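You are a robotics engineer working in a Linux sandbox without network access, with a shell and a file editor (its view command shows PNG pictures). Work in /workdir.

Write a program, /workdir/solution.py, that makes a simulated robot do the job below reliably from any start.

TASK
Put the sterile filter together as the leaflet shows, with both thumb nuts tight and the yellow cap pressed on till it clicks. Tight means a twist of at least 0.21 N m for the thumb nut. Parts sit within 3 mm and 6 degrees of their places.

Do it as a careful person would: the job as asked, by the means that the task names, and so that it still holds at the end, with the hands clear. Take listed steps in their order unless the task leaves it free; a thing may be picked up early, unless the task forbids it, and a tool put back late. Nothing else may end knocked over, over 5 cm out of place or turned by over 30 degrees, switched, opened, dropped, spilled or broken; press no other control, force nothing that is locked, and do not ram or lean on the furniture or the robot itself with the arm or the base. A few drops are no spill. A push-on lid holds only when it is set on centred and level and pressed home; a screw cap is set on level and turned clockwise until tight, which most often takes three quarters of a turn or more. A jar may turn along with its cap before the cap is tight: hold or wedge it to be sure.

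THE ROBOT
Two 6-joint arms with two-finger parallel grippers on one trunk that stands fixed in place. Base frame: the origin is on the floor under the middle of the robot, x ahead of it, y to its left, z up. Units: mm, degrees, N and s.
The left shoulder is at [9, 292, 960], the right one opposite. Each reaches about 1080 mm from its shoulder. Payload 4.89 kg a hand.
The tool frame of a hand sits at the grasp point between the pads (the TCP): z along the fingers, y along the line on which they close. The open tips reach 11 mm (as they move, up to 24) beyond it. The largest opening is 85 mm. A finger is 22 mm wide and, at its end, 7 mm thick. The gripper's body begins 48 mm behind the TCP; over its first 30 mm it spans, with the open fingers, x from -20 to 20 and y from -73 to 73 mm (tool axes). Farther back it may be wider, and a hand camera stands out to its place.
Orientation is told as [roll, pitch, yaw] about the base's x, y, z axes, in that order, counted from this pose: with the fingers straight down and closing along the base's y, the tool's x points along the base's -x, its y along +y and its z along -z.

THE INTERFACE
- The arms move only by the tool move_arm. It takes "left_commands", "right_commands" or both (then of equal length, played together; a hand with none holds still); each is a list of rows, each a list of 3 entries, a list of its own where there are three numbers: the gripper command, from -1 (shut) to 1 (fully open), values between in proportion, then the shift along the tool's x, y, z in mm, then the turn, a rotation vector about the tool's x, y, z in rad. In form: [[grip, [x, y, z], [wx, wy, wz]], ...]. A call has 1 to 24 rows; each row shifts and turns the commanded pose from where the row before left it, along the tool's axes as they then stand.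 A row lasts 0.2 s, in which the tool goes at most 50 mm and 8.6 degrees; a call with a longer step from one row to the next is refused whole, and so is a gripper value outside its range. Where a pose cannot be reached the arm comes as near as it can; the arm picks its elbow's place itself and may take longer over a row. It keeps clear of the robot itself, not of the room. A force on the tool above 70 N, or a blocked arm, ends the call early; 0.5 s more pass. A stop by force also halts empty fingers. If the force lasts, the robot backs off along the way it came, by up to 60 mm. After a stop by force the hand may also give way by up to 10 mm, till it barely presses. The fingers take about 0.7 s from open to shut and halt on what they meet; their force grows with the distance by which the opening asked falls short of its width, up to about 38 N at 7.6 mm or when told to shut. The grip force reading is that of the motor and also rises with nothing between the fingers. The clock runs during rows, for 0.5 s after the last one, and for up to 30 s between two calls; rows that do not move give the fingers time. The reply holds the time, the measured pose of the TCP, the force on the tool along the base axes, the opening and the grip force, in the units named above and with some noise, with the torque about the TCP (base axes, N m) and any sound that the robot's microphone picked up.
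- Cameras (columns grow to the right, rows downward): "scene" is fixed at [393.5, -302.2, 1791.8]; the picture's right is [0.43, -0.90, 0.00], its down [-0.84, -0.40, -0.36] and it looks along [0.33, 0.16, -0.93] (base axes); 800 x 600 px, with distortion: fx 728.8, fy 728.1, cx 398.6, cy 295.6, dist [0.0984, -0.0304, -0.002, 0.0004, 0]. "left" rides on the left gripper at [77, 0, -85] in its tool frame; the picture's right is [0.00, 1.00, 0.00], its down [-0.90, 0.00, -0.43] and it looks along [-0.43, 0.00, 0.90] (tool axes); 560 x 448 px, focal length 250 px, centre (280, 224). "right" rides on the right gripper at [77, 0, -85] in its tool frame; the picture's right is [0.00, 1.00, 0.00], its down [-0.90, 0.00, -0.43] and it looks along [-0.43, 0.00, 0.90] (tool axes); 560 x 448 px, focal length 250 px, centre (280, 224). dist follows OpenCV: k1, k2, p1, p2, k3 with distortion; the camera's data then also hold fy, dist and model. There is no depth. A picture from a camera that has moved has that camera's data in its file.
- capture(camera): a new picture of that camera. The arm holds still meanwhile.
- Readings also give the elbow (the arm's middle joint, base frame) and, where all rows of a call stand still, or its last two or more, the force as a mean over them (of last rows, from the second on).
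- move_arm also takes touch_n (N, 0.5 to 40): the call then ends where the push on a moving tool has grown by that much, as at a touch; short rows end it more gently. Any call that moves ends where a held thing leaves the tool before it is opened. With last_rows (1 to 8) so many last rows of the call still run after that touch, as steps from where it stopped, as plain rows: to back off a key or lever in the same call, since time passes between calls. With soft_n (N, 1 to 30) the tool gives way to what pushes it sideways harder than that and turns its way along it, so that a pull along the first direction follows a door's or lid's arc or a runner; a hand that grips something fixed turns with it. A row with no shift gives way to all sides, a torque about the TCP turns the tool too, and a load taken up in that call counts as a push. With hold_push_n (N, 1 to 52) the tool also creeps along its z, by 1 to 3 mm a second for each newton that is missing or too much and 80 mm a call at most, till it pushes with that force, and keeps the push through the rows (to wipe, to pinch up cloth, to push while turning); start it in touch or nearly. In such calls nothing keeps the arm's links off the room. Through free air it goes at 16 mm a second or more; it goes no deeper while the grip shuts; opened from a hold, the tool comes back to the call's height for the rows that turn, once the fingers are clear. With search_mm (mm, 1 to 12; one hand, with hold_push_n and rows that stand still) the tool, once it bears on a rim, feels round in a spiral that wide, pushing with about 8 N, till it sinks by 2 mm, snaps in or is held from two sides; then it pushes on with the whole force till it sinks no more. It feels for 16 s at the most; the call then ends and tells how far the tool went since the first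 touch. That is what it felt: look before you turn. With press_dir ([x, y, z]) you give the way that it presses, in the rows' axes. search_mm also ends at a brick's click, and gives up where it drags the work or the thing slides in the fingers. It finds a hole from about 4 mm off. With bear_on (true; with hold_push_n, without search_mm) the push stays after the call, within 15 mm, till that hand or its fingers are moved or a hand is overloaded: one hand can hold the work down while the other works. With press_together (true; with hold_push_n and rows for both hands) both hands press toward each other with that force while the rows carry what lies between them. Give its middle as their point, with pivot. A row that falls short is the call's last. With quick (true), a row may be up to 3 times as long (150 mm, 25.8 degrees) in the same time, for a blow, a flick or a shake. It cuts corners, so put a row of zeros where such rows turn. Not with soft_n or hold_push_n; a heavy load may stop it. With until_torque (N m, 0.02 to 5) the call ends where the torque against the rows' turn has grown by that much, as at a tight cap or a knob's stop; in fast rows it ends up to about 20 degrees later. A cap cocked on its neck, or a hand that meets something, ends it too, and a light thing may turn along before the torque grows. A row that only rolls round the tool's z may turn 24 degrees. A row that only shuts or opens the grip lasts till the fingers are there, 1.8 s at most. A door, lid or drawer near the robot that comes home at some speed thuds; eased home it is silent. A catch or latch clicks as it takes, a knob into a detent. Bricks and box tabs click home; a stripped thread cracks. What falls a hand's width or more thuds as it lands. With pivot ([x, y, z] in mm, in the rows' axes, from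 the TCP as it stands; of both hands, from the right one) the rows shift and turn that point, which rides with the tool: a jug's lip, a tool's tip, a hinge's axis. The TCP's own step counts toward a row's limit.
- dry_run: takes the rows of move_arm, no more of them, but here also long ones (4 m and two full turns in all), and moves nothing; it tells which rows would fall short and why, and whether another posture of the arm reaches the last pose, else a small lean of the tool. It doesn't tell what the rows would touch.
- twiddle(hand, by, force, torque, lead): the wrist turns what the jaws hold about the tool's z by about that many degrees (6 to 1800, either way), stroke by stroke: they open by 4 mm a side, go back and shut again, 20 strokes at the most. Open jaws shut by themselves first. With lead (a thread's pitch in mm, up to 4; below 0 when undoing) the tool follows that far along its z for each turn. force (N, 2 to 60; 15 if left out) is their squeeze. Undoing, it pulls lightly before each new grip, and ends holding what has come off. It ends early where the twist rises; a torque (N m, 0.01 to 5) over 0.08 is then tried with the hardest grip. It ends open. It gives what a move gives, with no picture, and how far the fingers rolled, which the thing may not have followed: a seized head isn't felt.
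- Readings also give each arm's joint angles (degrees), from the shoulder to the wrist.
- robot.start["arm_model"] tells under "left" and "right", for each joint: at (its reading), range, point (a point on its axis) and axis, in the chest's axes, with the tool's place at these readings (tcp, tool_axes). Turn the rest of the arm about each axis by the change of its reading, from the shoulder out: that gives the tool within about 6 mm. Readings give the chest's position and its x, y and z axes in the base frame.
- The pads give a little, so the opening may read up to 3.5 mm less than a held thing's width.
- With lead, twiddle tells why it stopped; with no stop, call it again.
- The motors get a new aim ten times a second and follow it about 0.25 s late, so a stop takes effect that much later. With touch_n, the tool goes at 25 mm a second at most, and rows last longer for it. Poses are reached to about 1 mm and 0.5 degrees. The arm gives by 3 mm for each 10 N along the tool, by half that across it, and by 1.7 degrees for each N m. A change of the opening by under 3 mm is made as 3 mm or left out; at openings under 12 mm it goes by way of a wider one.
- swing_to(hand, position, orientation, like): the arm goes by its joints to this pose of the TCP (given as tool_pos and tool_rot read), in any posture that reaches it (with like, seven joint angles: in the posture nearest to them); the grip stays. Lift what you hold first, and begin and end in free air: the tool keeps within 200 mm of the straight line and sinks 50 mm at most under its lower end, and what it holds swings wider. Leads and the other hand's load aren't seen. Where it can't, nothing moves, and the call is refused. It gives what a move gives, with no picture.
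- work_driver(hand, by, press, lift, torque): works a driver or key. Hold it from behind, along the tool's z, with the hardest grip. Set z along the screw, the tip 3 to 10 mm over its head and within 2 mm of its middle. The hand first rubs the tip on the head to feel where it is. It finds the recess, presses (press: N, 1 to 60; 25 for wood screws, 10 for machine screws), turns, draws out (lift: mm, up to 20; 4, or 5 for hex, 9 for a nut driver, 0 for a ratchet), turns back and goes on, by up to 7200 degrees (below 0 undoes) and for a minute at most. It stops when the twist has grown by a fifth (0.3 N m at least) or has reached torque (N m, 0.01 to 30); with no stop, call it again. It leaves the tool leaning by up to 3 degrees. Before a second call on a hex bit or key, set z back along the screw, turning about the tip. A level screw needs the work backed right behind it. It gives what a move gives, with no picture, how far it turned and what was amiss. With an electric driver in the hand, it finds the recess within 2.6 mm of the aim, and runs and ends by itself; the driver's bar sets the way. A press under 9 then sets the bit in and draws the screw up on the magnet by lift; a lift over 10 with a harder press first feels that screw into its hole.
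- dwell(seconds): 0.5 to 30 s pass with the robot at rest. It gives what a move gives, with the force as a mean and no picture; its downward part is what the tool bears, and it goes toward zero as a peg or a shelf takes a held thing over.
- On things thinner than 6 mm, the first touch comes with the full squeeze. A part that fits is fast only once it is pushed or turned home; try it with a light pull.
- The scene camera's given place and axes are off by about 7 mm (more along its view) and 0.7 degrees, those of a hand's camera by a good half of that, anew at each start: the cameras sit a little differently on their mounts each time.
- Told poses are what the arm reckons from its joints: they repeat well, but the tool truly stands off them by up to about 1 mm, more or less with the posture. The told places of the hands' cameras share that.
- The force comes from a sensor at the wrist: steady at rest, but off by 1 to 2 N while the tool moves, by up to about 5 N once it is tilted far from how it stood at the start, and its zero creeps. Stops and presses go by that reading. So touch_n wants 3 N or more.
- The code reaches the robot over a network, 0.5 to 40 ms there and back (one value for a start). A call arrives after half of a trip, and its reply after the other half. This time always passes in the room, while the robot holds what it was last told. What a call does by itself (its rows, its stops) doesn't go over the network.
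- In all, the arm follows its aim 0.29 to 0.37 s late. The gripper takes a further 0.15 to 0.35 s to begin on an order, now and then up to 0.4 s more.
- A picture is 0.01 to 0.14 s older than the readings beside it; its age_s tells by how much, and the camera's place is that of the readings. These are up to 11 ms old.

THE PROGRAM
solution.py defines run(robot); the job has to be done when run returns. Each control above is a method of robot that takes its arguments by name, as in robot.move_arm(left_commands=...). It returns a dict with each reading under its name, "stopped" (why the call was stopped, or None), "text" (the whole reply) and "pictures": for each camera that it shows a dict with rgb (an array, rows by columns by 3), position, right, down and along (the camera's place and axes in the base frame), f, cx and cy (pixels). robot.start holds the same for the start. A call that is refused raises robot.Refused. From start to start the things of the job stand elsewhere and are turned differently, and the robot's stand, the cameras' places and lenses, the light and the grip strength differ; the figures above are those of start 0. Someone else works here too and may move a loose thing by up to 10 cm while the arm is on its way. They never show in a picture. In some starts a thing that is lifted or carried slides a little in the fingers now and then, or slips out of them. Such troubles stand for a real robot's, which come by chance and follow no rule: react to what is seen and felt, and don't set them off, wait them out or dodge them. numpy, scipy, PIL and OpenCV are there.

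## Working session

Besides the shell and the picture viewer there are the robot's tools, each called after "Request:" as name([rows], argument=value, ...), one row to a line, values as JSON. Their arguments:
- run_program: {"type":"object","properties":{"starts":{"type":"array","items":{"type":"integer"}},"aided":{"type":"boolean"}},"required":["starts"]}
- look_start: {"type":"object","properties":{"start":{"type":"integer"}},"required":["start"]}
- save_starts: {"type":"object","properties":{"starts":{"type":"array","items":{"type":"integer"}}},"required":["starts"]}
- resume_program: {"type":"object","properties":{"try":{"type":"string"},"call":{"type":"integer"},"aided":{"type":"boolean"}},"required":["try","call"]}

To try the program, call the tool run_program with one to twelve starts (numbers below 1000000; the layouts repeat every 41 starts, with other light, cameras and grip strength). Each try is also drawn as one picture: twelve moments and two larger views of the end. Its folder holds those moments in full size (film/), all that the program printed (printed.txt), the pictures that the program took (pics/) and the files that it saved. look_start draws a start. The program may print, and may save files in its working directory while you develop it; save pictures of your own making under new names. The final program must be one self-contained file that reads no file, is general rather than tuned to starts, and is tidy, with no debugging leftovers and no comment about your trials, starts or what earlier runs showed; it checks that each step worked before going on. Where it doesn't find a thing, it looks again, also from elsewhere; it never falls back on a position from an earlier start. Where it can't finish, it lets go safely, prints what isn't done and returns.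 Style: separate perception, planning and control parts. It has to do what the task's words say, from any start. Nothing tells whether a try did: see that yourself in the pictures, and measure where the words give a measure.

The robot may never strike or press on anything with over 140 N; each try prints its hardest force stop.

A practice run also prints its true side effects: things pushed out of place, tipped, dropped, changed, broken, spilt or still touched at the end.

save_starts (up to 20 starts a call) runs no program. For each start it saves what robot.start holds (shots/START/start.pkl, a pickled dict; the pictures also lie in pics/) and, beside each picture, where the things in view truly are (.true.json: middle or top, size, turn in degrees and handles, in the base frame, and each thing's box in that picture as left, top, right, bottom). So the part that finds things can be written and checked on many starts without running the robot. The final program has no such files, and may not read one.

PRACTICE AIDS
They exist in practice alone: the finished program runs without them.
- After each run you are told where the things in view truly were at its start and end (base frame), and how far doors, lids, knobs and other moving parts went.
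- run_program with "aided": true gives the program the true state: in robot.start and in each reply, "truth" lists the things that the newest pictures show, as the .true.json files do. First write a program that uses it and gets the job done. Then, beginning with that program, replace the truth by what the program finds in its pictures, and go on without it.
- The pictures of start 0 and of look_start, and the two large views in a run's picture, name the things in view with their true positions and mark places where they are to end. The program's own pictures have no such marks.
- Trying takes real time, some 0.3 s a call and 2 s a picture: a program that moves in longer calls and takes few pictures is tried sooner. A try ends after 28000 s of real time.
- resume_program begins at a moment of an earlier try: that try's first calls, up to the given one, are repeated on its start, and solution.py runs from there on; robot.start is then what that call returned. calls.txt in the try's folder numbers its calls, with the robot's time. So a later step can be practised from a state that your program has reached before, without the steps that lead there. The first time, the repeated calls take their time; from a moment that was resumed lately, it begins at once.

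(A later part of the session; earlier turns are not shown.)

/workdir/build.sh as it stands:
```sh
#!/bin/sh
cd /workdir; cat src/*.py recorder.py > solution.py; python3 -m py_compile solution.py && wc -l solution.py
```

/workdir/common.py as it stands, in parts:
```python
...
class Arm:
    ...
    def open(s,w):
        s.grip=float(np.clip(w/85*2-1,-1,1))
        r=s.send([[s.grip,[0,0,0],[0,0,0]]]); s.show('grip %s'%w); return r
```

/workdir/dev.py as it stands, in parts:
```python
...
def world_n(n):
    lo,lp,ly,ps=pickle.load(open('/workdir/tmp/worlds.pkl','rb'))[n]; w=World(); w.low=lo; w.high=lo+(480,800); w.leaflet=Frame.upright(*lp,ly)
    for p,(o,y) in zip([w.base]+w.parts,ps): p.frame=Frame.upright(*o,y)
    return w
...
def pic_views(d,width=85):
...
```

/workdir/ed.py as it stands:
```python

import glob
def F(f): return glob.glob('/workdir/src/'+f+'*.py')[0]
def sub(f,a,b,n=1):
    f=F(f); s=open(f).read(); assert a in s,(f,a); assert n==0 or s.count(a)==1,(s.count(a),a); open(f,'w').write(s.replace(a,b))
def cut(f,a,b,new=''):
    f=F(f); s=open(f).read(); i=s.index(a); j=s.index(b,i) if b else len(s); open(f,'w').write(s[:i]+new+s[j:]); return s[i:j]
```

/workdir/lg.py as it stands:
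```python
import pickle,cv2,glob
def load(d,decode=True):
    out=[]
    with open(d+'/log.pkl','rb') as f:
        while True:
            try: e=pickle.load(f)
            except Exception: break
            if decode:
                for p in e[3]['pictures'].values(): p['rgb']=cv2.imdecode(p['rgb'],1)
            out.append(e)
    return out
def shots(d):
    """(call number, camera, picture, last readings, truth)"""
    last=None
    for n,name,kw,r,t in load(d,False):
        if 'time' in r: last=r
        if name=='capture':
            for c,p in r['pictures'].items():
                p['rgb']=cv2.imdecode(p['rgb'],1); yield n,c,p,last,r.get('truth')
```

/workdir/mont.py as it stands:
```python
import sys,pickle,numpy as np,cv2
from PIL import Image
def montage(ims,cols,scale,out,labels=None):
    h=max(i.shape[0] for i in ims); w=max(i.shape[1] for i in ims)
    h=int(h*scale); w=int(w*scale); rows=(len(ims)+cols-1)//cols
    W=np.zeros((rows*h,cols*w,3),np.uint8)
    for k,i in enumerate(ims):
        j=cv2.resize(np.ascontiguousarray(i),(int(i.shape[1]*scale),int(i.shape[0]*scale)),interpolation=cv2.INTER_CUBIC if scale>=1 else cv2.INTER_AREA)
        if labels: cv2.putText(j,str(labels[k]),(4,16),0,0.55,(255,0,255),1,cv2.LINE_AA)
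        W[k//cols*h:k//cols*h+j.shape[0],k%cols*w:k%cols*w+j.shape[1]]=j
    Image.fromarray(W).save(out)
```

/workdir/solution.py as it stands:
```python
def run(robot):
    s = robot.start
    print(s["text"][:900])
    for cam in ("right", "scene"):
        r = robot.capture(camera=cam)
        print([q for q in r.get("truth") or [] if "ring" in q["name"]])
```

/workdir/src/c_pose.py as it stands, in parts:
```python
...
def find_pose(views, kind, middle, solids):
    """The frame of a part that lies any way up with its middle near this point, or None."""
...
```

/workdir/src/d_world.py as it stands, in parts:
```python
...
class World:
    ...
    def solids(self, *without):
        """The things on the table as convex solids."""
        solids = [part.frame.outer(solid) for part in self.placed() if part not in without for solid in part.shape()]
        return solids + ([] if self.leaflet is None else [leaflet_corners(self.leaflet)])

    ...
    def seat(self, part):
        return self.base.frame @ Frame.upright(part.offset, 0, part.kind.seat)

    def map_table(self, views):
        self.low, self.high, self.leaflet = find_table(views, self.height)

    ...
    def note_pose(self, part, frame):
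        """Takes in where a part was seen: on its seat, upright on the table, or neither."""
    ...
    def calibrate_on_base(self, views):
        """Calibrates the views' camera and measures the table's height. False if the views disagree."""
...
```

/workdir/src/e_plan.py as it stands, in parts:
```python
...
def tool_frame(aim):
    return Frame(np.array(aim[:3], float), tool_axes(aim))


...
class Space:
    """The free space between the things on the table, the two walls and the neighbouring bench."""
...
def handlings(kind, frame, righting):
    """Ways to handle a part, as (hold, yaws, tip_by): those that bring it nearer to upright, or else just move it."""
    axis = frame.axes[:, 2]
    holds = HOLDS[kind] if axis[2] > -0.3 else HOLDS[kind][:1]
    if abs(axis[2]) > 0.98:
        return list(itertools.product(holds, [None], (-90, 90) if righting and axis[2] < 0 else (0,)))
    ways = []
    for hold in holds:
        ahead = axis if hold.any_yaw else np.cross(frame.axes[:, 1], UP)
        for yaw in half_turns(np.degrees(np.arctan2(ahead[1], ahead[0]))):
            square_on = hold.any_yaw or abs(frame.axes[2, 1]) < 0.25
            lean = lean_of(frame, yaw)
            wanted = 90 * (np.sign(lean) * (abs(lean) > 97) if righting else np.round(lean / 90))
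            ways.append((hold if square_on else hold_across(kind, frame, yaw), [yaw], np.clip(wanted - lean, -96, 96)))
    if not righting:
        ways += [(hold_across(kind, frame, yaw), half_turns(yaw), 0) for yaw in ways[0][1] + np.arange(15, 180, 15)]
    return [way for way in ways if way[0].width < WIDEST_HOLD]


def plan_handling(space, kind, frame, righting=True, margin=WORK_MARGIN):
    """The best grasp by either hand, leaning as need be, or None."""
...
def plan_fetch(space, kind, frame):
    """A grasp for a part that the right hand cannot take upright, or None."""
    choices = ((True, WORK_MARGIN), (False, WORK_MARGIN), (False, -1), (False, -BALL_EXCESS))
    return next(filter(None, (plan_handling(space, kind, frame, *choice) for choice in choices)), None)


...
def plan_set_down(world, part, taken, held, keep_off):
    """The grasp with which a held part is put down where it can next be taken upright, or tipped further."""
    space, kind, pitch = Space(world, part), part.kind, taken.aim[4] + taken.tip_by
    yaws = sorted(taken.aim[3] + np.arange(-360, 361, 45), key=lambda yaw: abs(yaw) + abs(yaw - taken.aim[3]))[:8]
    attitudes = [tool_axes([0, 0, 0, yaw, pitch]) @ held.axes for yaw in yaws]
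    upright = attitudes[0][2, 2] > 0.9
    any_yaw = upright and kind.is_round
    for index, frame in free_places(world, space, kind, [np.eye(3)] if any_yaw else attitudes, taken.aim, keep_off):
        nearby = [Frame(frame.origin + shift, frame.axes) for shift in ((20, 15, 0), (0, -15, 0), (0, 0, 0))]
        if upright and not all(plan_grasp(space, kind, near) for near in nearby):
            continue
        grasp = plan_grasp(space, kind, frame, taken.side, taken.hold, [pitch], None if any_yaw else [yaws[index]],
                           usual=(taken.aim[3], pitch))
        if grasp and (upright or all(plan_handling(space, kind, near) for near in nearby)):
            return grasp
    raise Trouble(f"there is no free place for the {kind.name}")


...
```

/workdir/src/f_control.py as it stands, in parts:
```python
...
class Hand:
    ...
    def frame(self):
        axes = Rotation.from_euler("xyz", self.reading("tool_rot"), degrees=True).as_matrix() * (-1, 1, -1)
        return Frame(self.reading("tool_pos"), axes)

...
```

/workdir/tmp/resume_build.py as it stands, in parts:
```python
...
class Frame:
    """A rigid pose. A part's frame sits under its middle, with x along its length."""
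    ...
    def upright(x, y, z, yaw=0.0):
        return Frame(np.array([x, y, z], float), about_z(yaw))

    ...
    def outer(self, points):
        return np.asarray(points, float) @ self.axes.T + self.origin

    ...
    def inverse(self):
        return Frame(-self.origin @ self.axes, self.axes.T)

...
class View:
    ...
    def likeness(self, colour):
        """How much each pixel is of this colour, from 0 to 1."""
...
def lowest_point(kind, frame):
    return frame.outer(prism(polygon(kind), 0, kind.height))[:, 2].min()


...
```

Request:
resume_program(try="049_start329", call=129, aided=true)

```text
start 329: the program ran to its end; ended at 246 s after 2 calls; force stops 0; side effects: fh membrane is still touched; picture: runs/050_start329/film.png
truly, at the start (base frame, mm): filter base middle [881.0, -307.0, 813.0], turned -65.0 degrees; porous support disc middle [788.0, 117.0, 747.0], turned 58.0 degrees; membrane ring middle [928.0, -16.0, 747.0], turned -179.0 degrees; filter barrel middle [909.0, 135.0, 767.0], turned -34.0 degrees; stepped seal middle [750.0, -347.0, 747.0], turned -96.0 degrees; head plate middle [784.0, -114.0, 754.0], turned 88.0 degrees; thumb nut middle [909.0, -472.0, 748.0], turned 140.0 degrees; thumb nut middle [785.0, -443.0, 748.0], turned -44.0 degrees; inlet cap middle [750.0, -234.0, 749.0], turned -5.0 degrees; door middle [150.0, -622.0, 999.0], turned to 0.0 degrees (shut 0.0, open 100.0)
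truly, at the end (base frame, mm): filter base middle [881.0, -307.0, 813.0], turned -65.0 degrees; porous support disc middle [881.0, -308.0, 787.0], turned -27.0 degrees; membrane ring middle [857.0, -159.0, 767.0], turned 85.0 degrees; filter barrel middle [909.0, 135.0, 767.0], turned -34.0 degrees; stepped seal middle [750.0, -347.0, 747.0], turned -96.0 degrees; head plate middle [784.0, -114.0, 754.0], turned 88.0 degrees; thumb nut middle [909.0, -472.0, 748.0], turned 140.0 degrees; thumb nut middle [785.0, -443.0, 748.0], turned -44.0 degrees; inlet cap middle [750.0, -234.0, 749.0], turned -5.0 degrees; filter leaflet middle [1089.0, -160.0, 873.0], turned -90.0 degrees; retaining cap middle [490.0, 345.0, 747.0], turned 90.0 degrees; star nut middle [438.0, 415.0, 748.0], turned 90.0 degrees; track shoe middle [596.0, 351.0, 768.0], turned -95.0 degrees; star nut middle [510.0, 415.0, 748.0], turned 90.0 degrees; track shoe middle [595.0, 429.0, 768.0], turned -86.0 degrees; pump drive middle [565.0, 560.0, 811.0], turned -90.0 degrees
truly, parts that move: door turns from 0 (shut) to 100 (open) degrees: 0 at the start, 0 to 0 on the way, 0 at the end
time: 245.6
left_tool_pos: [449.5, 328.7, 1070.5]
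left_tool_rot: [-0.1, 0.0, 0.0]
left_force: [0.5, 0.2, -0.2]
left_torque: [0.0, 0.08, 0.0]
left_width: 85.3
left_grasp_force: 0.1
left_joint angles: [-6.4, -15.1, 0.0, 113.6, 98.5, 89.9, -6.4]
left_elbow: [-49.0, 401.1, 1370.0]
right_tool_pos: [855.4, -159.0, 782.6]
right_tool_rot: [0.3, -1.1, -4.3]
right_force: [1.1, 0.2, 0.9]
right_torque: [-0.02, 0.18, 0.01]
right_width: 54.1
right_grasp_force: 19.0
right_joint angles: [8.9, 58.6, 0.0, 55.2, 115.0, 89.9, 13.2]
right_elbow: [416.9, -357.1, 1181.0]
right joints allow a turn about the tool's z of: [160.0, -180.0]
chest position: [-0.1, 0.2, 959.9]
chest axes: [[1.0, 0.0, 0.0], [0.0, 1.0, 0.0], [0.0, 0.0, 1.0]]
stopped in row 15 (right hand): the force on the tool changed by as much as was asked; the commanded pose now lies on the row's line, as far along as the tool got
[{'name': 'membrane ring', 'centre': [857.0, -159.0, 767.0], 'size': [56.0, 56.0, 14.0], 'yaw': 85.0, 'tilt': 92, 'foot_top_z': [727.0, 807.0]}]
[{'name': 'membrane ring', 'centre': [857.0, -159.0, 767.0], 'size': [56.0, 56.0, 14.0], 'yaw': 85.0, 'tilt': 92, 'foot_top_z': [727.0, 807.0]}]
```

```bash
cd /workdir; export OMP_NUM_THREADS=1 OPENBLAS_NUM_THREADS=1; ./final.sh
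cat > tmp/t329.py <<'EOF'
exec(open('dev.py').read())
V=pic_views('049_start329'); w=world_n(1); w.base.frame=Frame.upright(881,-307,740,-65)
dbg=lambda *a:None
cv=[V[n] for n in (19,21,23,26,28,30,33,35,37,40)]
print(w.calibrate_on_base(cv),w.height,cv[0].camera.error); w.map_table([V[7],V[14],V[16]]+cv)
print(w.low,w.high,w.leaflet.origin,w.leaflet.yaw)
ring=w.parts[1]; w.parts[0].fitted=True; w.parts[0].frame=w.seat(w.parts[0])
def middle(vs):
    A=[];b=[]
    for v in vs:
        L=cv2.GaussianBlur(v.likeness('blue'),(0,0),3)>.4; L=cv2.morphologyEx(L.astype(np.uint8),cv2.MORPH_CLOSE,np.ones((25,25)))
        n,lab,st,c=cv2.connectedComponentsWithStats(L); i=1+st[1:,4].argmax(); u=c[i]
        e=v.eye(); d=e.axes@np.r_[(u-(280,224))/v.focal,1]; d/=np.linalg.norm(d); P=np.eye(3)-np.outer(d,d); A.append(P); b.append(P@e.origin)
    return np.linalg.lstsq(np.concatenate(A),np.concatenate(b),rcond=None)[0]
F=[]
for ns in ((118,121),(137,139,141,143,146),(162,164,167,170,172),(190,192,194,197,200),(220,222,224,227,229),(244,247,249,251,253),(267,270,272,274,276),(297,299,301,303,305),(325,328,330,332,334),(348,351,353,355,357),(373,377,379,381,384)):
    vs=[V[n] for n in ns]; m=middle(vs); ring.frame=None
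    f=find_pose(vs,RING,m,w.solids())
    if f is None: print(ns,'none',m); continue
    w.note_pose(ring,f); F.append((ring.frame.origin,ring.frame.axes))
    g=plan_fetch(Space(w,ring),RING,ring.frame); print('==',ns[0],f.outer(7*UP),f.axes[:,2],'%.1f'%(lowest_point(RING,f)-w.height),g.side,g.aim,round(g.tip_by))
    held=tool_frame(g.aim).inverse()@ring.frame; ring.frame=None
    t=plan_set_down(w,ring,g,held,0); ff=tool_frame(t.aim)@held; g2=plan_handling(Space(w,ring),RING,ff); print('   down',t.aim,ff.outer(7*UP),ff.axes[:,2],g2 and (g2.side,g2.aim,g2.tip_by)); w.vain_places.append(t.aim)
pickle.dump((F,w.height,w.low,w.high,w.leaflet.origin,w.leaflet.axes),open('tmp/f329.pkl','wb'))
EOF
python3 tmp/t329.py 2>&1 | cut -c1-260
```

```text
2038 solution.py
once: ['staticmethod', 'isinstance', '__matmul__', 'dict']
True 739.0190664790832 [-3.48 -1.91 -2.01 -0.42  0.01  0.03]
[ 712. -584.] [1196.  228.] [ 996.   -156.    739.02] 0.0
== 118 [937.08  28.8  766.42] [0.75 0.65 0.09] -0.9 right [934.57  26.62 780.06  41.04 -21.  ] 5
   down [876.85 -81.17 779.79  86.04 -15.83] [877.   -79.   766.83] [0.07 1.   0.  ] ('left', array([877.73, -68.51, 776.84, -93.96, -42.  ]), np.float64(90.0))
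== 137 [877.13 -82.93 765.82] [-0.07 -1.    0.02] -0.9 right [877.02 -84.43 780.25  85.87   0.  ] -1
   down [ 855.23 -158.87  780.08   -4.13   -1.18] [ 857.   -159.    766.62] [-1.    0.07 -0.  ] ('right', array([ 846.01, -158.21,  776.14,   -4.13,  -45.  ]), np.float64(90.00000000000001))
== 162 [ 858.22 -159.9   764.73] [ 1.   -0.06  0.02] -2.3 right [ 858.31 -159.91  780.44   -3.39   -6.  ] 1
   down [ 856.8  -158.77  780.33  131.61   -5.08] [ 857.   -159.    766.91] [-0.66  0.75  0.  ] ('right', array([ 849.68, -150.76,  776.43,  -48.39,  -45.  ]), np.float64(90.0))
== 190 [ 862.68 -156.99  765.82] [ 0.66 -0.75  0.03] -1.4 right [ 863.67 -158.12  780.71  -48.87    0.  ] 2
   down [ 935.71 -177.53  780.43  131.13    1.95] [ 937.   -179.    766.97] [-0.66  0.75 -0.  ] ('right', array([ 929.13, -169.99,  775.45,  -48.87,  -51.  ]), np.float64(90.00000000000001))
== 220 [ 941.91 -177.85  765.49] [ 0.65 -0.76  0.02] -1.7 right [ 942.43 -178.45  780.64  -49.11   -3.  ] 1
   down [896.29 -78.19 780.48 130.89  -1.8 ] [897.   -79.   767.02] [-0.65  0.76 -0.  ] ('right', array([889.78, -70.67, 776.54, -49.11, -45.  ]), np.float64(90.00000000000001))
== 244 [895.71 -77.11 765.6 ] [0.76 0.65 0.  ] -1.4 right [896.86 -76.14 780.44  40.24   0.  ] 0
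   down [896.02 -77.84 780.42 130.24   0.1 ] [897.   -79.   766.95] [-0.65  0.76  0.  ] ('right', array([889.88, -70.59, 776.48, -49.76, -45.  ]), np.float64(90.0))
== 267 [895.03 -83.36 765.71] [ 0.63 -0.77  0.05] -1.4 right [895.98 -84.52 780.68 -50.69   0.  ] 3
   down [ 935.64 -157.34  780.28  129.31    2.75] [ 937.   -159.    766.83] [-0.63  0.77 -0.  ] ('right', array([ 929.71, -150.1 ,  775.84,  -50.69,  -48.  ]), np.float64(90.0))
== 297 [ 936.56 -163.33  765.2 ] [ 0.64 -0.77  0.02] -1.9 right [ 937.07 -163.94  780.58  -50.24   -3.  ] 1
   down [ 757.09 -277.99  780.45   84.76   -2.05] [ 757. -279.  767.] [ 0.09  1.   -0.  ] ('right', array([ 758.01, -268.02,  776.52,   84.76,   45.  ]), np.float64(-90.0))
== 325 [ 750.28 -281.64  765.33] [-0.08 -1.    0.03] -1.6 right [ 750.16 -283.14  780.42   85.17    0.  ] -1
   down [ 757.16 -277.16  780.2   -94.83   -1.48] [ 757.   -279.    766.74] [0.08 1.   0.  ] ('right', array([ 757.93, -268.02,  776.26,   85.17,   45.  ]), np.float64(-90.0))
== 348 [ 759.62 -278.46  765.53] [ 0.64 -0.77  0.03] -1.5 right [ 766.71 -286.89  776.62  -49.94   45.  ] -88
   down [ 750.45 -272.45  762.91  -45.    -43.43] [ 757.   -279.    751.63] [0. 0. 1.] ('right', array([ 757.  , -279.  ,  766.59,   60.  ,    0.  ]), 0)
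== 373 [ 762.64 -245.63  753.56] [ 0.31 -0.29  0.91] -3.6 right [ 765.14 -247.98  771.71  -43.2    12.  ] -25
   down [814.86  23.14 762.18 -45.   -12.96] [817.    21.   747.56] [-0.  0.  1.] ('right', array([817.  ,  21.  , 762.52,  10.  ,   0.  ]), 0)
```

```bash
cd /workdir; export OMP_NUM_THREADS=1 OPENBLAS_NUM_THREADS=1
cat > tmp/e.py <<'EOF'
from ed import *
sub('e_', """np.clip(wanted - lean, -96, 96)))
""", """np.clip(wanted - lean, -96, 96)))
            if righting and kind in REVERSIBLE and abs(lean) > 84:
                ways.append((hold, [yaw], np.sign(lean) * 180 - lean))
""")
sub('e_', """    upright = attitudes[0][2, 2] > 0.9
""", """    upright = attitudes[0][2, 2] > 0.9 or (kind in REVERSIBLE and attitudes[0][2, 2] < -0.9)
""")
EOF
python3 -c "exec(open('tmp/e.py').read())"; python3 tmp/t329.py 2>&1 | cut -c1-200
cat > solution.py <<'EOF'
def run(robot):
    s = robot.start
    print(s["text"][280:1000])
    for cam in ("right", "scene"):
        r = robot.capture(camera=cam)
        print([q for q in r.get("truth") or [] if "ring" in q["name"]])
EOF
```

```text
True 739.0190664790832 [-3.48 -1.91 -2.01 -0.42  0.01  0.03]
[ 712. -584.] [1196.  228.] [ 996.   -156.    739.02] 0.0
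== 118 [937.08  28.8  766.42] [0.75 0.65 0.09] -0.9 left [931.03  23.53 777.01  41.04 -45.  ] 95
   down [878.8  -88.81 762.2   80.    50.17] [877.   -99.   755.08] [ 0. -0. -1.] ('right', array([871.54, -91.2 , 771.83, -55.  , -45.  ]), 90)
== 137 [877.13 -82.93 765.82] [-0.07 -1.    0.02] -0.9 left [877.7  -74.93 776.31 -94.13 -45.  ] 91
   down [ 868.58 -103.86  762.66 -150.     46.18] [877.   -99.   754.83] [-0.  0. -1.] ('right', array([871.54, -91.2 , 771.58, -55.  , -45.  ]), 90)
== 162 [ 858.22 -159.9   764.73] [ 1.   -0.06  0.02] -2.3 right [ 850.21 -159.43  776.57   -3.39  -45.  ] 91
   down [ 870.16 -132.16  762.68  135.     45.92] [ 877.   -139.    754.81] [ 0. -0. -1.] ('right', array([ 868.52, -139.  ,  771.99,    0.  ,  -39.  ]), 90)
== 190 [ 862.68 -156.99  765.82] [ 0.66 -0.75  0.03] -1.4 right [ 857.74 -151.33  777.25  -48.87  -42.  ] 92
   down [ 868.56 -133.09  762.23  145.     49.95] [ 877.   -139.    755.07] [-0. -0. -1.] ('right', array([ 868.52, -139.  ,  772.25,    0.  ,  -39.  ]), 90)
== 220 [ 941.91 -177.85  765.49] [ 0.65 -0.76  0.02] -1.7 right [ 936.04 -171.07  775.66  -49.11  -51.  ] 91
   down [ 889.88 -143.99  763.13 -145.     40.2 ] [ 897.   -139.    754.35] [-0. -0. -1.] ('right', array([ 892.24, -130.75,  771.1 ,  -60.  ,  -45.  ]), 90)
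== 244 [895.71 -77.11 765.6 ] [0.76 0.65 0.  ] -1.4 right [889.98 -81.96 776.98  40.24 -42.  ] 90
   down [811.99  29.68 762.45 120.    48.1 ] [817.    21.   754.96] [ 0.  0. -1.] ('right', array([807.51,  21.83, 771.71,  -5.  , -45.  ]), 90)
== 267 [895.03 -83.36 765.71] [ 0.63 -0.77  0.05] -1.4 right [889.95 -77.15 776.73 -50.69 -45.  ] 93
   down [817.87  11.07 762.49 -85.    47.75] [817.    21.   754.94] [ 0.  0. -1.] ('right', array([807.51,  21.83, 771.69,  -5.  , -45.  ]), 90)
== 297 [ 936.56 -163.33  765.2 ] [ 0.64 -0.77  0.02] -1.9 right [ 930.83 -156.44  775.61  -50.24  -51.  ] 91
   down [ 889.92 -143.96  763.15 -145.     39.95] [ 897.   -139.    754.32] [ 0. -0. -1.] ('right', array([ 892.24, -130.75,  771.07,  -60.  ,  -45.  ]), 90)
== 325 [ 750.28 -281.64  765.33] [-0.08 -1.    0.03] -1.6 right [ 750.91 -274.16  776.96  -94.83  -42.  ] 91
   down [ 750.42 -271.16  762.29  130.     49.48] [ 757.   -279.    755.04] [-0. -0. -1.] ('right', array([ 750.27, -272.27,  771.79,  -45.  ,  -45.  ]), 90)
== 348 [ 759.62 -278.46  765.53] [ 0.64 -0.77  0.03] -1.5 right [ 754.46 -272.31  776.62  -49.94  -45.  ] 92
   down [ 750.71 -271.51  762.62  130.     46.57] [ 757.   -279.    754.86] [-0.  0. -1.] ('right', array([ 750.27, -272.27,  771.61,  -45.  ,  -45.  ]), 90)
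== 373 [ 762.64 -245.63  753.56] [ 0.31 -0.29  0.91] -3.6 right [ 765.14 -247.98  771.71  -43.2    12.  ] -25
   down [ 755.72 -236.26  762.18  -65.    -12.96] [ 757.   -239.    747.56] [-0.  0.  1.] ('right', array([ 757.  , -239.  ,  762.52,  -60.  ,    0.  ]), 0)
```

Request:
resume_program(try="049_start329", call=74, aided=true)

```text
start 329: the program ran to its end; ended at 142 s after 2 calls; force stops 0; side effects: fh membrane is still touched; picture: runs/051_start329/film.png
truly, at the start (base frame, mm): filter base middle [881.0, -307.0, 813.0], turned -65.0 degrees; porous support disc middle [788.0, 117.0, 747.0], turned 58.0 degrees; membrane ring middle [928.0, -16.0, 747.0], turned -179.0 degrees; filter barrel middle [909.0, 135.0, 767.0], turned -34.0 degrees; stepped seal middle [750.0, -347.0, 747.0], turned -96.0 degrees; head plate middle [784.0, -114.0, 754.0], turned 88.0 degrees; thumb nut middle [909.0, -472.0, 748.0], turned 140.0 degrees; thumb nut middle [785.0, -443.0, 748.0], turned -44.0 degrees; inlet cap middle [750.0, -234.0, 749.0], turned -5.0 degrees; door middle [150.0, -622.0, 999.0], turned to 0.0 degrees (shut 0.0, open 100.0)
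truly, at the end (base frame, mm): filter base middle [881.0, -307.0, 813.0], turned -65.0 degrees; porous support disc middle [881.0, -308.0, 787.0], turned -27.0 degrees; membrane ring middle [938.0, 31.0, 768.0], turned 138.0 degrees; filter barrel middle [909.0, 135.0, 767.0], turned -34.0 degrees; stepped seal middle [750.0, -347.0, 747.0], turned -96.0 degrees; head plate middle [784.0, -114.0, 754.0], turned 88.0 degrees; thumb nut middle [909.0, -472.0, 748.0], turned 140.0 degrees; thumb nut middle [785.0, -443.0, 748.0], turned -44.0 degrees; inlet cap middle [750.0, -234.0, 749.0], turned -5.0 degrees; filter leaflet middle [1089.0, -160.0, 873.0], turned -90.0 degrees; retaining cap middle [490.0, 345.0, 747.0], turned 90.0 degrees; star nut middle [438.0, 415.0, 748.0], turned 90.0 degrees; track shoe middle [596.0, 351.0, 768.0], turned -95.0 degrees; star nut middle [510.0, 415.0, 748.0], turned 90.0 degrees; track shoe middle [595.0, 429.0, 768.0], turned -86.0 degrees; pump drive middle [565.0, 560.0, 811.0], turned -90.0 degrees
truly, parts that move: door turns from 0 (shut) to 100 (open) degrees: 0 at the start, 0 to 0 on the way, 0 at the end
4]
left_elbow: [-49.0, 401.2, 1369.9]
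right_tool_pos: [924.7, -15.8, 768.1]
right_tool_rot: [0.8, -12.1, 0.1]
right_force: [0.0, 0.5, 0.1]
right_mean force: [0.02, 0.48, 0.18]
right_torque: [-0.04, 0.02, -0.03]
right_width: 74.4
right_grasp_force: 0.0
right_joint angles: [17.7, 76.9, 0.0, 23.6, 112.3, 92.9, 17.2]
right_elbow: [452.0, -287.1, 1056.0]
right joints allow a turn about the tool's z of: [150.0, -190.0]
chest position: [-0.1, 0.2, 959.9]
chest axes: [[1.0, 0.0, 0.0], [0.0, 1.0, 0.0], [0.0, 0.0, 1.0]]
[{'name': 'membrane ring', 'centre': [938.0, 31.0, 768.0], 'size': [56.0, 56.0, 14.0], 'yaw': 138.0, 'tilt': 85, 'foot_top_z': [727.0, 808.0]}]
[{'name': 'membrane ring', 'centre': [938.0, 31.0, 768.0], 'size': [56.0, 56.0, 14.0], 'yaw': 138.0, 'tilt': 85, 'foot_top_z': [727.0, 808.0]}]
```

Request:
resume_program(try="049_start329", call=69, aided=true)

```text
start 329: the program ran to its end; ended at 135 s after 2 calls; force stops 0; side effects: fh membrane is still touched; picture: runs/052_start329/film.png
truly, at the start (base frame, mm): filter base middle [881.0, -307.0, 813.0], turned -65.0 degrees; porous support disc middle [788.0, 117.0, 747.0], turned 58.0 degrees; membrane ring middle [928.0, -16.0, 747.0], turned -179.0 degrees; filter barrel middle [909.0, 135.0, 767.0], turned -34.0 degrees; stepped seal middle [750.0, -347.0, 747.0], turned -96.0 degrees; head plate middle [784.0, -114.0, 754.0], turned 88.0 degrees; thumb nut middle [909.0, -472.0, 748.0], turned 140.0 degrees; thumb nut middle [785.0, -443.0, 748.0], turned -44.0 degrees; inlet cap middle [750.0, -234.0, 749.0], turned -5.0 degrees; door middle [150.0, -622.0, 999.0], turned to 0.0 degrees (shut 0.0, open 100.0)
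truly, at the end (base frame, mm): filter base middle [881.0, -307.0, 813.0], turned -65.0 degrees; porous support disc middle [881.0, -308.0, 787.0], turned -27.0 degrees; membrane ring middle [944.0, 45.0, 753.0], turned -177.0 degrees; filter barrel middle [909.0, 135.0, 767.0], turned -34.0 degrees; stepped seal middle [750.0, -347.0, 747.0], turned -96.0 degrees; head plate middle [784.0, -114.0, 754.0], turned 88.0 degrees; thumb nut middle [909.0, -472.0, 748.0], turned 140.0 degrees; thumb nut middle [785.0, -443.0, 748.0], turned -44.0 degrees; inlet cap middle [750.0, -234.0, 749.0], turned -5.0 degrees; filter leaflet middle [1089.0, -160.0, 873.0], turned -90.0 degrees; retaining cap middle [490.0, 345.0, 747.0], turned 90.0 degrees; star nut middle [438.0, 415.0, 748.0], turned 90.0 degrees; track shoe middle [596.0, 351.0, 768.0], turned -95.0 degrees; star nut middle [510.0, 415.0, 748.0], turned 90.0 degrees; track shoe middle [595.0, 429.0, 768.0], turned -86.0 degrees; pump drive middle [565.0, 560.0, 811.0], turned -90.0 degrees
truly, parts that move: door turns from 0 (shut) to 100 (open) degrees: 0 at the start, 0 to 0 on the way, 0 at the end
0]
right_tool_pos: [924.1, -14.4, 766.0]
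right_tool_rot: [0.5, -12.2, 0.1]
right_force: [-3.2, 2.6, 9.1]
right_torque: [0.26, 0.12, 0.11]
right_width: 76.4
right_grasp_force: 4.3
right_joint angles: [17.9, 77.2, 0.0, 23.4, 112.4, 93.2, 17.4]
right_elbow: [451.9, -286.1, 1054.0]
right joints allow a turn about the tool's z of: [150.0, -190.0]
chest position: [-0.4, 0.2, 959.9]
chest axes: [[1.0, 0.0, 0.0004], [0.0, 1.0, 0.0], [-0.0004, 0.0, 1.0]]
[{'name': 'membrane ring', 'centre': [944.0, 45.0, 753.0], 'size': [56.0, 56.0, 14.0], 'yaw': -177.0, 'tilt': 12, 'foot_top_z': [737.0, 768.0]}]
[{'name': 'membrane ring', 'centre': [944.0, 45.0, 753.0], 'size': [56.0, 56.0, 14.0], 'yaw': -177.0, 'tilt': 13, 'foot_top_z': [737.0, 768.0]}]
```

```bash
cd /workdir; ./final.sh; cp solution.py bak/final_0010.py; cp -r src bak/src_0010; ./build.sh
```

```text
2040 solution.py
once: ['isinstance', 'dict', 'staticmethod', '__matmul__']
2098 solution.py
```

Request:
run_program(starts=[329,331,335,312,313,314,315,316,317,318,319,320])

```text
start 329: the program ran to its end; ended at 949 s after 348 calls; force stops 0; side effects: none; picture: runs/053_start329/film.png
truly, at the start (base frame, mm): filter base middle [881.0, -307.0, 813.0], turned -65.0 degrees; porous support disc middle [788.0, 117.0, 747.0], turned 58.0 degrees; membrane ring middle [928.0, -16.0, 747.0], turned -179.0 degrees; filter barrel middle [909.0, 135.0, 767.0], turned -34.0 degrees; stepped seal middle [750.0, -347.0, 747.0], turned -96.0 degrees; head plate middle [784.0, -114.0, 754.0], turned 88.0 degrees; thumb nut middle [909.0, -472.0, 748.0], turned 140.0 degrees; thumb nut middle [785.0, -443.0, 748.0], turned -44.0 degrees; inlet cap middle [750.0, -234.0, 749.0], turned -5.0 degrees; door middle [150.0, -622.0, 999.0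], turned to 0.0 degrees (shut 0.0, open 100.0)
truly, at the end (base frame, mm): filter base middle [881.0, -307.0, 813.0], turned -65.0 degrees; membrane ring middle [880.0, -308.0, 795.0], turned 167.0 degrees; filter barrel middle [880.0, -308.0, 824.0], turned -49.0 degrees; stepped seal middle [880.0, -308.0, 855.0], turned -92.0 degrees; head plate middle [881.0, -309.0, 877.0], turned 115.0 degrees; thumb nut middle [854.0, -254.0, 881.0], turned 135.0 degrees; thumb nut middle [905.0, -362.0, 881.0], turned -36.0 degrees; inlet cap middle [881.0, -309.0, 888.0], turned 20.0 degrees; retaining cap middle [490.0, 345.0, 747.0], turned 90.0 degrees; track shoe middle [596.0, 351.0, 768.0], turned -95.0 degrees; star nut middle [510.0, 415.0, 748.0], turned 90.0 degrees; track shoe middle [595.0, 429.0, 768.0], turned -86.0 degrees; pump drive middle [565.0, 560.0, 811.0], turned -90.0 degrees
truly, parts that move: door turns from 0 (shut) to 100 (open) degrees: 0 at the start, 0 to 0 on the way, 0 at the end
#347 The filter is assembled.

start 331: the program ran to its end; ended at 950 s after 342 calls; force stops 0; side effects: none; picture: runs/053_start331/film.png
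truly, at the start (base frame, mm): filter base middle [793.0, -59.0, 813.0], turned 93.0 degrees; porous support disc middle [684.0, 170.0, 747.0], turned -17.0 degrees; membrane ring middle [673.0, 27.0, 747.0], turned -32.0 degrees; filter barrel middle [826.0, 77.0, 767.0], turned -170.0 degrees; stepped seal middle [800.0, -337.0, 747.0], turned -72.0 degrees; head plate middle [684.0, -236.0, 754.0], turned 103.0 degrees; thumb nut middle [971.0, -456.0, 748.0], turned -59.0 degrees; thumb nut middle [702.0, -424.0, 748.0], turned 177.0 degrees; inlet cap middle [852.0, -229.0, 749.0], turned -52.0 degrees; track shoe middle [496.0, 351.0, 768.0], turned -95.0 degrees; retaining cap middle [390.0, 345.0, 747.0], turned 90.0 degrees
truly, at the end (base frame, mm): filter base middle [793.0, -59.0, 813.0], turned 93.0 degrees; porous support disc middle [794.0, -58.0, 787.0], turned -83.0 degrees; membrane ring middle [795.0, -59.0, 795.0], turned -98.0 degrees; filter barrel middle [795.0, -58.0, 824.0], turned 159.0 degrees; stepped seal middle [794.0, -58.0, 855.0], turned -81.0 degrees; head plate middle [794.0, -58.0, 877.0], turned 93.0 degrees; thumb nut middle [791.0, 1.0, 881.0], turned -100.0 degrees; thumb nut middle [798.0, -118.0, 881.0], turned 164.0 degrees; inlet cap middle [795.0, -58.0, 889.0], turned -29.0 degrees; pump leaflet middle [719.0, 560.0, 873.0], turned -90.0 degrees
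#341 The filter is assembled.

start 335: the program ran to its end; ended at 1024 s after 381 calls; force stops 0; side effects: none; picture: runs/053_start335/film.png
truly, at the start (base frame, mm): filter base middle [856.0, -181.0, 813.0], turned -89.0 degrees; porous support disc middle [715.0, 120.0, 747.0], turned 78.0 degrees; membrane ring middle [872.0, 40.0, 747.0], turned -150.0 degrees; filter barrel middle [1000.0, 89.0, 767.0], turned -152.0 degrees; stepped seal middle [862.0, -349.0, 747.0], turned -83.0 degrees; head plate middle [744.0, -52.0, 754.0], turned -84.0 degrees; thumb nut middle [793.0, -419.0, 748.0], turned 120.0 degrees; thumb nut middle [835.0, -515.0, 748.0], turned 111.0 degrees; inlet cap middle [744.0, -222.0, 749.0], turned -180.0 degrees; track shoe middle [545.0, 351.0, 768.0], turned -95.0 degrees; retaining cap middle [440.0, 345.0, 747.0], turned 90.0 degrees; track shoe middle [544.0, 429.0, 768.0], turned -86.0 degrees; star nut middle [460.0, 415.0, 748.0], turned 90.0 degrees; star nut middle [388.0, 415.0, 748.0], turned 90.0 degrees
truly, at the end (base frame, mm): filter base middle [855.0, -181.0, 813.0], turned -89.0 degrees; membrane ring middle [854.0, -181.0, 795.0], turned 136.0 degrees; filter barrel middle [853.0, -181.0, 824.0], turned -147.0 degrees; stepped seal middle [853.0, -180.0, 855.0], turned -91.0 degrees; head plate middle [854.0, -180.0, 877.0], turned -89.0 degrees; thumb nut middle [855.0, -241.0, 881.0], turned 62.0 degrees; thumb nut middle [853.0, -121.0, 881.0], turned 50.0 degrees; inlet cap middle [854.0, -180.0, 889.0], turned -179.0 degrees
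#128 Trying again: the barrel is not seen as it was gripped
#380 The filter is assembled.

start 312: the program ran to its end; ended at 1012 s after 363 calls; force stops 0; side effects: none; picture: runs/053_start312/film.png
truly, at the start (base frame, mm): filter base middle [904.0, -113.0, 813.0], turned -93.0 degrees; porous support disc middle [872.0, 98.0, 747.0], turned 11.0 degrees; membrane ring middle [786.0, -16.0, 747.0], turned -165.0 degrees; filter barrel middle [962.0, 82.0, 767.0], turned 55.0 degrees; stepped seal middle [865.0, -309.0, 747.0], turned -101.0 degrees; head plate middle [790.0, -160.0, 754.0], turned -87.0 degrees; thumb nut middle [807.0, -488.0, 748.0], turned 133.0 degrees; thumb nut middle [758.0, -305.0, 748.0], turned 57.0 degrees; inlet cap middle [915.0, -372.0, 749.0], turned 22.0 degrees; track shoe middle [595.0, 351.0, 768.0], turned -95.0 degrees; door middle [150.0, -622.0, 999.0], turned to 0.0 degrees (shut 0.0, open 100.0); retaining cap middle [490.0, 345.0, 747.0], turned 90.0 degrees
truly, at the end (base frame, mm): filter base middle [864.0, -142.0, 813.0], turned -96.0 degrees; membrane ring middle [863.0, -143.0, 795.0], turned 119.0 degrees; filter barrel middle [862.0, -142.0, 824.0], turned 99.0 degrees; stepped seal middle [862.0, -143.0, 855.0], turned -97.0 degrees; head plate middle [862.0, -142.0, 877.0], turned 84.0 degrees; thumb nut middle [868.0, -82.0, 881.0], turned 94.0 degrees; thumb nut middle [856.0, -201.0, 881.0], turned 35.0 degrees; inlet cap middle [862.0, -142.0, 888.0], turned 16.0 degrees; track shoe middle [595.0, 351.0, 768.0], turned -95.0 degrees; track shoe middle [594.0, 429.0, 768.0], turned -86.0 degrees
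truly, parts that move: door turns from 0 (shut) to 100 (open) degrees: 0 at the start, 0 to 0 on the way, 0 at the end
#362 The filter is assembled.

start 313: the program ran to its end; ended at 1158 s after 450 calls; force stops 0; side effects: none; picture: runs/053_start313/film.png
truly, at the start (base frame, mm): filter base middle [858.0, -196.0, 813.0], turned -98.0 degrees; porous support disc middle [744.0, -63.0, 747.0], turned 175.0 degrees; membrane ring middle [856.0, 117.0, 747.0], turned -85.0 degrees; filter barrel middle [999.0, 73.0, 767.0], turned 110.0 degrees; stepped seal middle [766.0, -511.0, 747.0], turned 130.0 degrees; head plate middle [747.0, -210.0, 754.0], turned 88.0 degrees; thumb nut middle [872.0, -332.0, 748.0], turned -112.0 degrees; thumb nut middle [738.0, -389.0, 748.0], turned -178.0 degrees; inlet cap middle [887.0, -380.0, 749.0], turned -91.0 degrees; track shoe middle [545.0, 301.0, 768.0], turned -95.0 degrees; retaining cap middle [440.0, 295.0, 747.0], turned 90.0 degrees; track shoe middle [544.0, 379.0, 768.0], turned -86.0 degrees; star nut middle [460.0, 365.0, 748.0], turned 90.0 degrees; star nut middle [388.0, 365.0, 748.0], turned 90.0 degrees
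truly, at the end (base frame, mm): filter base middle [854.0, -194.0, 813.0], turned -97.0 degrees; membrane ring middle [854.0, -194.0, 795.0], turned -53.0 degrees; filter barrel middle [854.0, -193.0, 824.0], turned 156.0 degrees; stepped seal middle [854.0, -193.0, 855.0], turned 143.0 degrees; head plate middle [854.0, -194.0, 877.0], turned 83.0 degrees; thumb nut middle [860.0, -134.0, 881.0], turned -157.0 degrees; thumb nut middle [846.0, -253.0, 881.0], turned 164.0 degrees; inlet cap middle [854.0, -194.0, 888.0], turned -32.0 degrees; track shoe middle [545.0, 301.0, 768.0], turned -95.0 degrees; track shoe middle [544.0, 379.0, 768.0], turned -86.0 degrees; star nut middle [460.0, 365.0, 748.0], turned 90.0 degrees; retaining cap middle [440.0, 295.0, 747.0], turned 90.0 degrees; star nut middle [388.0, 365.0, 748.0], turned 90.0 degrees; pump drive middle [515.0, 510.0, 811.0], turned -90.0 degrees; pump leaflet middle [769.0, 510.0, 873.0], turned -90.0 degrees
#323 Trying again: stopped in row 7 (right hand): the held thing left the tool; the commanded pose is now the measured one
#449 The filter is assembled.

start 314: the program ran to its end; ended at 885 s after 309 calls; force stops 0; side effects: none; picture: runs/053_start314/film.png
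truly, at the start (base frame, mm): filter base middle [763.0, -196.0, 813.0], turned -100.0 degrees; porous support disc middle [654.0, -311.0, 747.0], turned 91.0 degrees; membrane ring middle [704.0, 123.0, 747.0], turned 65.0 degrees; filter barrel middle [687.0, 11.0, 767.0], turned 172.0 degrees; stepped seal middle [821.0, -465.0, 747.0], turned 74.0 degrees; head plate middle [615.0, -166.0, 754.0], turned -90.0 degrees; thumb nut middle [657.0, -377.0, 748.0], turned -15.0 degrees; thumb nut middle [728.0, -418.0, 748.0], turned -161.0 degrees; inlet cap middle [716.0, -512.0, 749.0], turned 9.0 degrees; filter leaflet middle [945.0, -142.0, 873.0], turned -91.0 degrees; track shoe middle [445.0, 351.0, 768.0], turned -95.0 degrees
truly, at the end (base frame, mm): filter base middle [763.0, -196.0, 813.0], turned -100.0 degrees; membrane ring middle [762.0, -196.0, 795.0], turned -25.0 degrees; filter barrel middle [761.0, -196.0, 824.0], turned -164.0 degrees; stepped seal middle [760.0, -195.0, 855.0], turned 141.0 degrees; head plate middle [762.0, -195.0, 877.0], turned -99.0 degrees; thumb nut middle [771.0, -137.0, 881.0], turned -19.0 degrees; thumb nut middle [751.0, -255.0, 881.0], turned 164.0 degrees; inlet cap middle [762.0, -195.0, 888.0], turned 21.0 degrees; track shoe middle [445.0, 351.0, 768.0], turned -95.0 degrees; pump leaflet middle [668.0, 560.0, 873.0], turned -90.0 degrees
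#308 The filter is assembled.

start 315: the program ran to its end; ended at 929 s after 341 calls; force stops 0; side effects: none; picture: runs/053_start315/film.png
truly, at the start (base frame, mm): filter base middle [867.0, -122.0, 813.0], turned -83.0 degrees; porous support disc middle [825.0, 42.0, 747.0], turned 49.0 degrees; membrane ring middle [742.0, -24.0, 747.0], turned 102.0 degrees; filter barrel middle [718.0, 155.0, 767.0], turned -58.0 degrees; stepped seal middle [835.0, -330.0, 747.0], turned -92.0 degrees; head plate middle [739.0, -231.0, 754.0], turned -80.0 degrees; thumb nut middle [781.0, -456.0, 748.0], turned 24.0 degrees; thumb nut middle [758.0, -344.0, 748.0], turned 176.0 degrees; inlet cap middle [700.0, -404.0, 749.0], turned -63.0 degrees; track shoe middle [545.0, 351.0, 768.0], turned -95.0 degrees; door middle [100.0, -622.0, 999.0], turned to 0.0 degrees (shut 0.0, open 100.0); retaining cap middle [440.0, 345.0, 747.0], turned 90.0 degrees; track shoe middle [544.0, 429.0, 768.0], turned -86.0 degrees
truly, at the end (base frame, mm): filter base middle [867.0, -122.0, 813.0], turned -84.0 degrees; porous support disc middle [865.0, -121.0, 787.0], turned 65.0 degrees; membrane ring middle [866.0, -122.0, 795.0], turned 39.0 degrees; filter barrel middle [866.0, -121.0, 824.0], turned -101.0 degrees; stepped seal middle [866.0, -121.0, 855.0], turned -96.0 degrees; head plate middle [865.0, -122.0, 877.0], turned -84.0 degrees; thumb nut middle [858.0, -62.0, 881.0], turned -25.0 degrees; thumb nut middle [872.0, -182.0, 881.0], turned 125.0 degrees; inlet cap middle [865.0, -122.0, 888.0], turned -75.0 degrees
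truly, parts that move: door turns from 0 (shut) to 100 (open) degrees: 0 at the start, 0 to 0 on the way, 0 at the end
#340 The filter is assembled.

start 316: the program ran to its end; ended at 1115 s after 412 calls; force stops 0; side effects: none; picture: runs/053_start316/film.png
truly, at the start (base frame, mm): filter base middle [754.0, -181.0, 813.0], turned -102.0 degrees; porous support disc middle [672.0, 112.0, 747.0], turned 42.0 degrees; membrane ring middle [648.0, -12.0, 747.0], turned -77.0 degrees; filter barrel middle [762.0, 96.0, 767.0], turned 62.0 degrees; stepped seal middle [695.0, -456.0, 747.0], turned -84.0 degrees; head plate middle [619.0, -161.0, 754.0], turned 109.0 degrees; thumb nut middle [807.0, -382.0, 748.0], turned 46.0 degrees; thumb nut middle [606.0, -303.0, 748.0], turned -81.0 degrees; inlet cap middle [687.0, -329.0, 749.0], turned 113.0 degrees; track shoe middle [445.0, 351.0, 768.0], turned -95.0 degrees; door middle [0.0, -622.0, 999.0], turned to 0.0 degrees (shut 0.0, open 100.0)
truly, at the end (base frame, mm): filter base middle [754.0, -181.0, 813.0], turned -102.0 degrees; porous support disc middle [753.0, -180.0, 787.0], turned 71.0 degrees; membrane ring middle [753.0, -180.0, 795.0], turned -79.0 degrees; filter barrel middle [752.0, -181.0, 824.0], turned 90.0 degrees; stepped seal middle [753.0, -181.0, 855.0], turned -76.0 degrees; head plate middle [753.0, -181.0, 877.0], turned -102.0 degrees; thumb nut middle [741.0, -240.0, 881.0], turned 27.0 degrees; thumb nut middle [765.0, -122.0, 881.0], turned -88.0 degrees; inlet cap middle [753.0, -181.0, 889.0], turned 142.0 degrees; pump leaflet middle [668.0, 560.0, 873.0], turned -90.0 degrees
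truly, parts that move: door turns from 0 (shut) to 100 (open) degrees: 0 at the start, 0 to 0 on the way, 0 at the end
#76 Trying again: the membrane ring could not be gripped
#207 Trying again: stopped in row 5 (right hand): the held thing left the tool; the commanded pose is now the measured one
#411 The filter is assembled.

start 317: the program ran to its end; ended at 1508 s after 648 calls; force stops 0; side effects: none; picture: runs/053_start317/film.png
truly, at the start (base frame, mm): filter base middle [812.0, -217.0, 813.0], turned -90.0 degrees; porous support disc middle [831.0, 73.0, 747.0], turned -81.0 degrees; membrane ring middle [743.0, 28.0, 747.0], turned -113.0 degrees; filter barrel middle [847.0, -58.0, 767.0], turned 177.0 degrees; stepped seal middle [832.0, -414.0, 747.0], turned -172.0 degrees; head plate middle [679.0, -141.0, 754.0], turned 63.0 degrees; thumb nut middle [935.0, -466.0, 748.0], turned 67.0 degrees; thumb nut middle [653.0, -274.0, 748.0], turned -110.0 degrees; inlet cap middle [675.0, -342.0, 749.0], turned -141.0 degrees; track shoe middle [495.0, 301.0, 768.0], turned -95.0 degrees; retaining cap middle [390.0, 295.0, 747.0], turned 90.0 degrees; track shoe middle [494.0, 379.0, 768.0], turned -86.0 degrees
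truly, at the end (base frame, mm): filter base middle [807.0, -222.0, 813.0], turned -88.0 degrees; porous support disc middle [807.0, -223.0, 787.0], turned -125.0 degrees; membrane ring middle [807.0, -222.0, 795.0], turned -151.0 degrees; filter barrel middle [806.0, -221.0, 824.0], turned 128.0 degrees; stepped seal middle [805.0, -222.0, 855.0], turned -179.0 degrees; head plate middle [807.0, -223.0, 877.0], turned 92.0 degrees; thumb nut middle [803.0, -162.0, 881.0], turned 76.0 degrees; thumb nut middle [808.0, -282.0, 881.0], turned -110.0 degrees; inlet cap middle [807.0, -223.0, 889.0], turned -119.0 degrees; pump leaflet middle [719.0, 510.0, 873.0], turned -90.0 degrees
#47 Trying again: stopped in row 7 (right hand): the held thing left the tool; the commanded pose is now the measured one
#93 Trying again: the right arm fell short of its aim
#95 Trying again: stopped in row 4 (right hand): the held thing left the tool; the commanded pose is now the measured one
#157 Trying again: the support disc could not be gripped
#193 Trying again: the support disc could not be gripped
#237 Trying again: the support disc has slid in the fingers
#239 Trying again: stopped in row 9 (right hand): the held thing left the tool; the commanded pose is now the measured one
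#471 Trying again: stopped in row 4 (right hand): the held thing left the tool; the commanded pose is now the measured one
#647 The filter is assembled.

start 318: the program ran to its end; ended at 1021 s after 370 calls; force stops 0; side effects: none; picture: runs/053_start318/film.png
truly, at the start (base frame, mm): filter base middle [843.0, -271.0, 813.0], turned 84.0 degrees; porous support disc middle [742.0, 102.0, 747.0], turned 17.0 degrees; membrane ring middle [876.0, 36.0, 747.0], turned -21.0 degrees; filter barrel middle [742.0, -48.0, 767.0], turned -136.0 degrees; stepped seal middle [965.0, -528.0, 747.0], turned 49.0 degrees; head plate middle [720.0, -184.0, 754.0], turned 82.0 degrees; thumb nut middle [715.0, -319.0, 748.0], turned 97.0 degrees; thumb nut middle [876.0, -467.0, 748.0], turned 156.0 degrees; inlet cap middle [793.0, -409.0, 749.0], turned 5.0 degrees; track shoe middle [545.0, 301.0, 768.0], turned -95.0 degrees; retaining cap middle [440.0, 295.0, 747.0], turned 90.0 degrees
truly, at the end (base frame, mm): filter base middle [843.0, -271.0, 813.0], turned 84.0 degrees; porous support disc middle [845.0, -271.0, 787.0], turned -59.0 degrees; membrane ring middle [845.0, -271.0, 795.0], turned -27.0 degrees; filter barrel middle [845.0, -272.0, 824.0], turned 1.0 degrees; stepped seal middle [845.0, -272.0, 855.0], turned 82.0 degrees; head plate middle [845.0, -271.0, 877.0], turned -96.0 degrees; thumb nut middle [851.0, -212.0, 881.0], turned 74.0 degrees; thumb nut middle [838.0, -331.0, 881.0], turned 131.0 degrees; inlet cap middle [845.0, -271.0, 888.0], turned 9.0 degrees; track shoe middle [545.0, 301.0, 768.0], turned -95.0 degrees; pump leaflet middle [769.0, 510.0, 873.0], turned -90.0 degrees
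#83 Trying again: the membrane ring could not be gripped
#369 The filter is assembled.

start 319: the program ran to its end; ended at 1008 s after 311 calls; force stops 0; side effects: none; picture: runs/053_start319/film.png
truly, at the start (base frame, mm): filter base middle [807.0, -177.0, 813.0], turned -81.0 degrees; porous support disc middle [697.0, 95.0, 747.0], turned 151.0 degrees; membrane ring middle [738.0, -27.0, 747.0], turned -110.0 degrees; filter barrel middle [821.0, 9.0, 767.0], turned 95.0 degrees; stepped seal middle [884.0, -515.0, 747.0], turned -143.0 degrees; head plate middle [684.0, -265.0, 754.0], turned -93.0 degrees; thumb nut middle [767.0, -373.0, 748.0], turned -76.0 degrees; thumb nut middle [778.0, -486.0, 748.0], turned 89.0 degrees; inlet cap middle [828.0, -438.0, 749.0], turned 129.0 degrees; door middle [50.0, -672.0, 999.0], turned to 0.0 degrees (shut 0.0, open 100.0); track shoe middle [495.0, 301.0, 768.0], turned -95.0 degrees
truly, at the end (base frame, mm): filter base middle [806.0, -177.0, 813.0], turned -81.0 degrees; porous support disc middle [805.0, -177.0, 787.0], turned 142.0 degrees; membrane ring middle [805.0, -176.0, 795.0], turned -61.0 degrees; filter barrel middle [805.0, -177.0, 824.0], turned 54.0 degrees; stepped seal middle [804.0, -177.0, 855.0], turned 165.0 degrees; head plate middle [805.0, -177.0, 877.0], turned -81.0 degrees; thumb nut middle [814.0, -236.0, 881.0], turned -121.0 degrees; thumb nut middle [796.0, -118.0, 881.0], turned 53.0 degrees; inlet cap middle [805.0, -177.0, 889.0], turned 87.0 degrees; track shoe middle [495.0, 301.0, 768.0], turned -95.0 degrees; pump leaflet middle [719.0, 510.0, 873.0], turned -90.0 degrees
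truly, parts that move: door turns from 0 (shut) to 100 (open) degrees: 0 at the start, 0 to 0 on the way, 0 at the end
#310 The filter is assembled.

start 320: the program ran to its end; ended at 911 s after 316 calls; force stops 0; side effects: none; picture: runs/053_start320/film.png
truly, at the start (base frame, mm): filter base middle [808.0, -234.0, 813.0], turned -85.0 degrees; porous support disc middle [806.0, -51.0, 747.0], turned -98.0 degrees; membrane ring middle [698.0, -82.0, 747.0], turned -32.0 degrees; filter barrel middle [823.0, 64.0, 767.0], turned -49.0 degrees; stepped seal middle [772.0, -415.0, 747.0], turned 144.0 degrees; head plate middle [672.0, -239.0, 754.0], turned -81.0 degrees; thumb nut middle [928.0, -483.0, 748.0], turned 144.0 degrees; thumb nut middle [769.0, -525.0, 748.0], turned 1.0 degrees; inlet cap middle [665.0, -365.0, 749.0], turned -86.0 degrees; track shoe middle [495.0, 301.0, 768.0], turned -95.0 degrees
truly, at the end (base frame, mm): filter base middle [808.0, -234.0, 813.0], turned -85.0 degrees; porous support disc middle [807.0, -234.0, 787.0], turned -54.0 degrees; membrane ring middle [807.0, -234.0, 795.0], turned -67.0 degrees; filter barrel middle [807.0, -234.0, 824.0], turned -124.0 degrees; stepped seal middle [806.0, -235.0, 855.0], turned 129.0 degrees; head plate middle [807.0, -233.0, 877.0], turned -85.0 degrees; thumb nut middle [811.0, -294.0, 881.0], turned 131.0 degrees; thumb nut middle [801.0, -174.0, 881.0], turned -42.0 degrees; inlet cap middle [807.0, -233.0, 888.0], turned -100.0 degrees; track shoe middle [495.0, 301.0, 768.0], turned -95.0 degrees; track shoe middle [494.0, 379.0, 768.0], turned -86.0 degrees; pump leaflet middle [719.0, 510.0, 873.0], turned -90.0 degrees
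#315 The filter is assembled.
```

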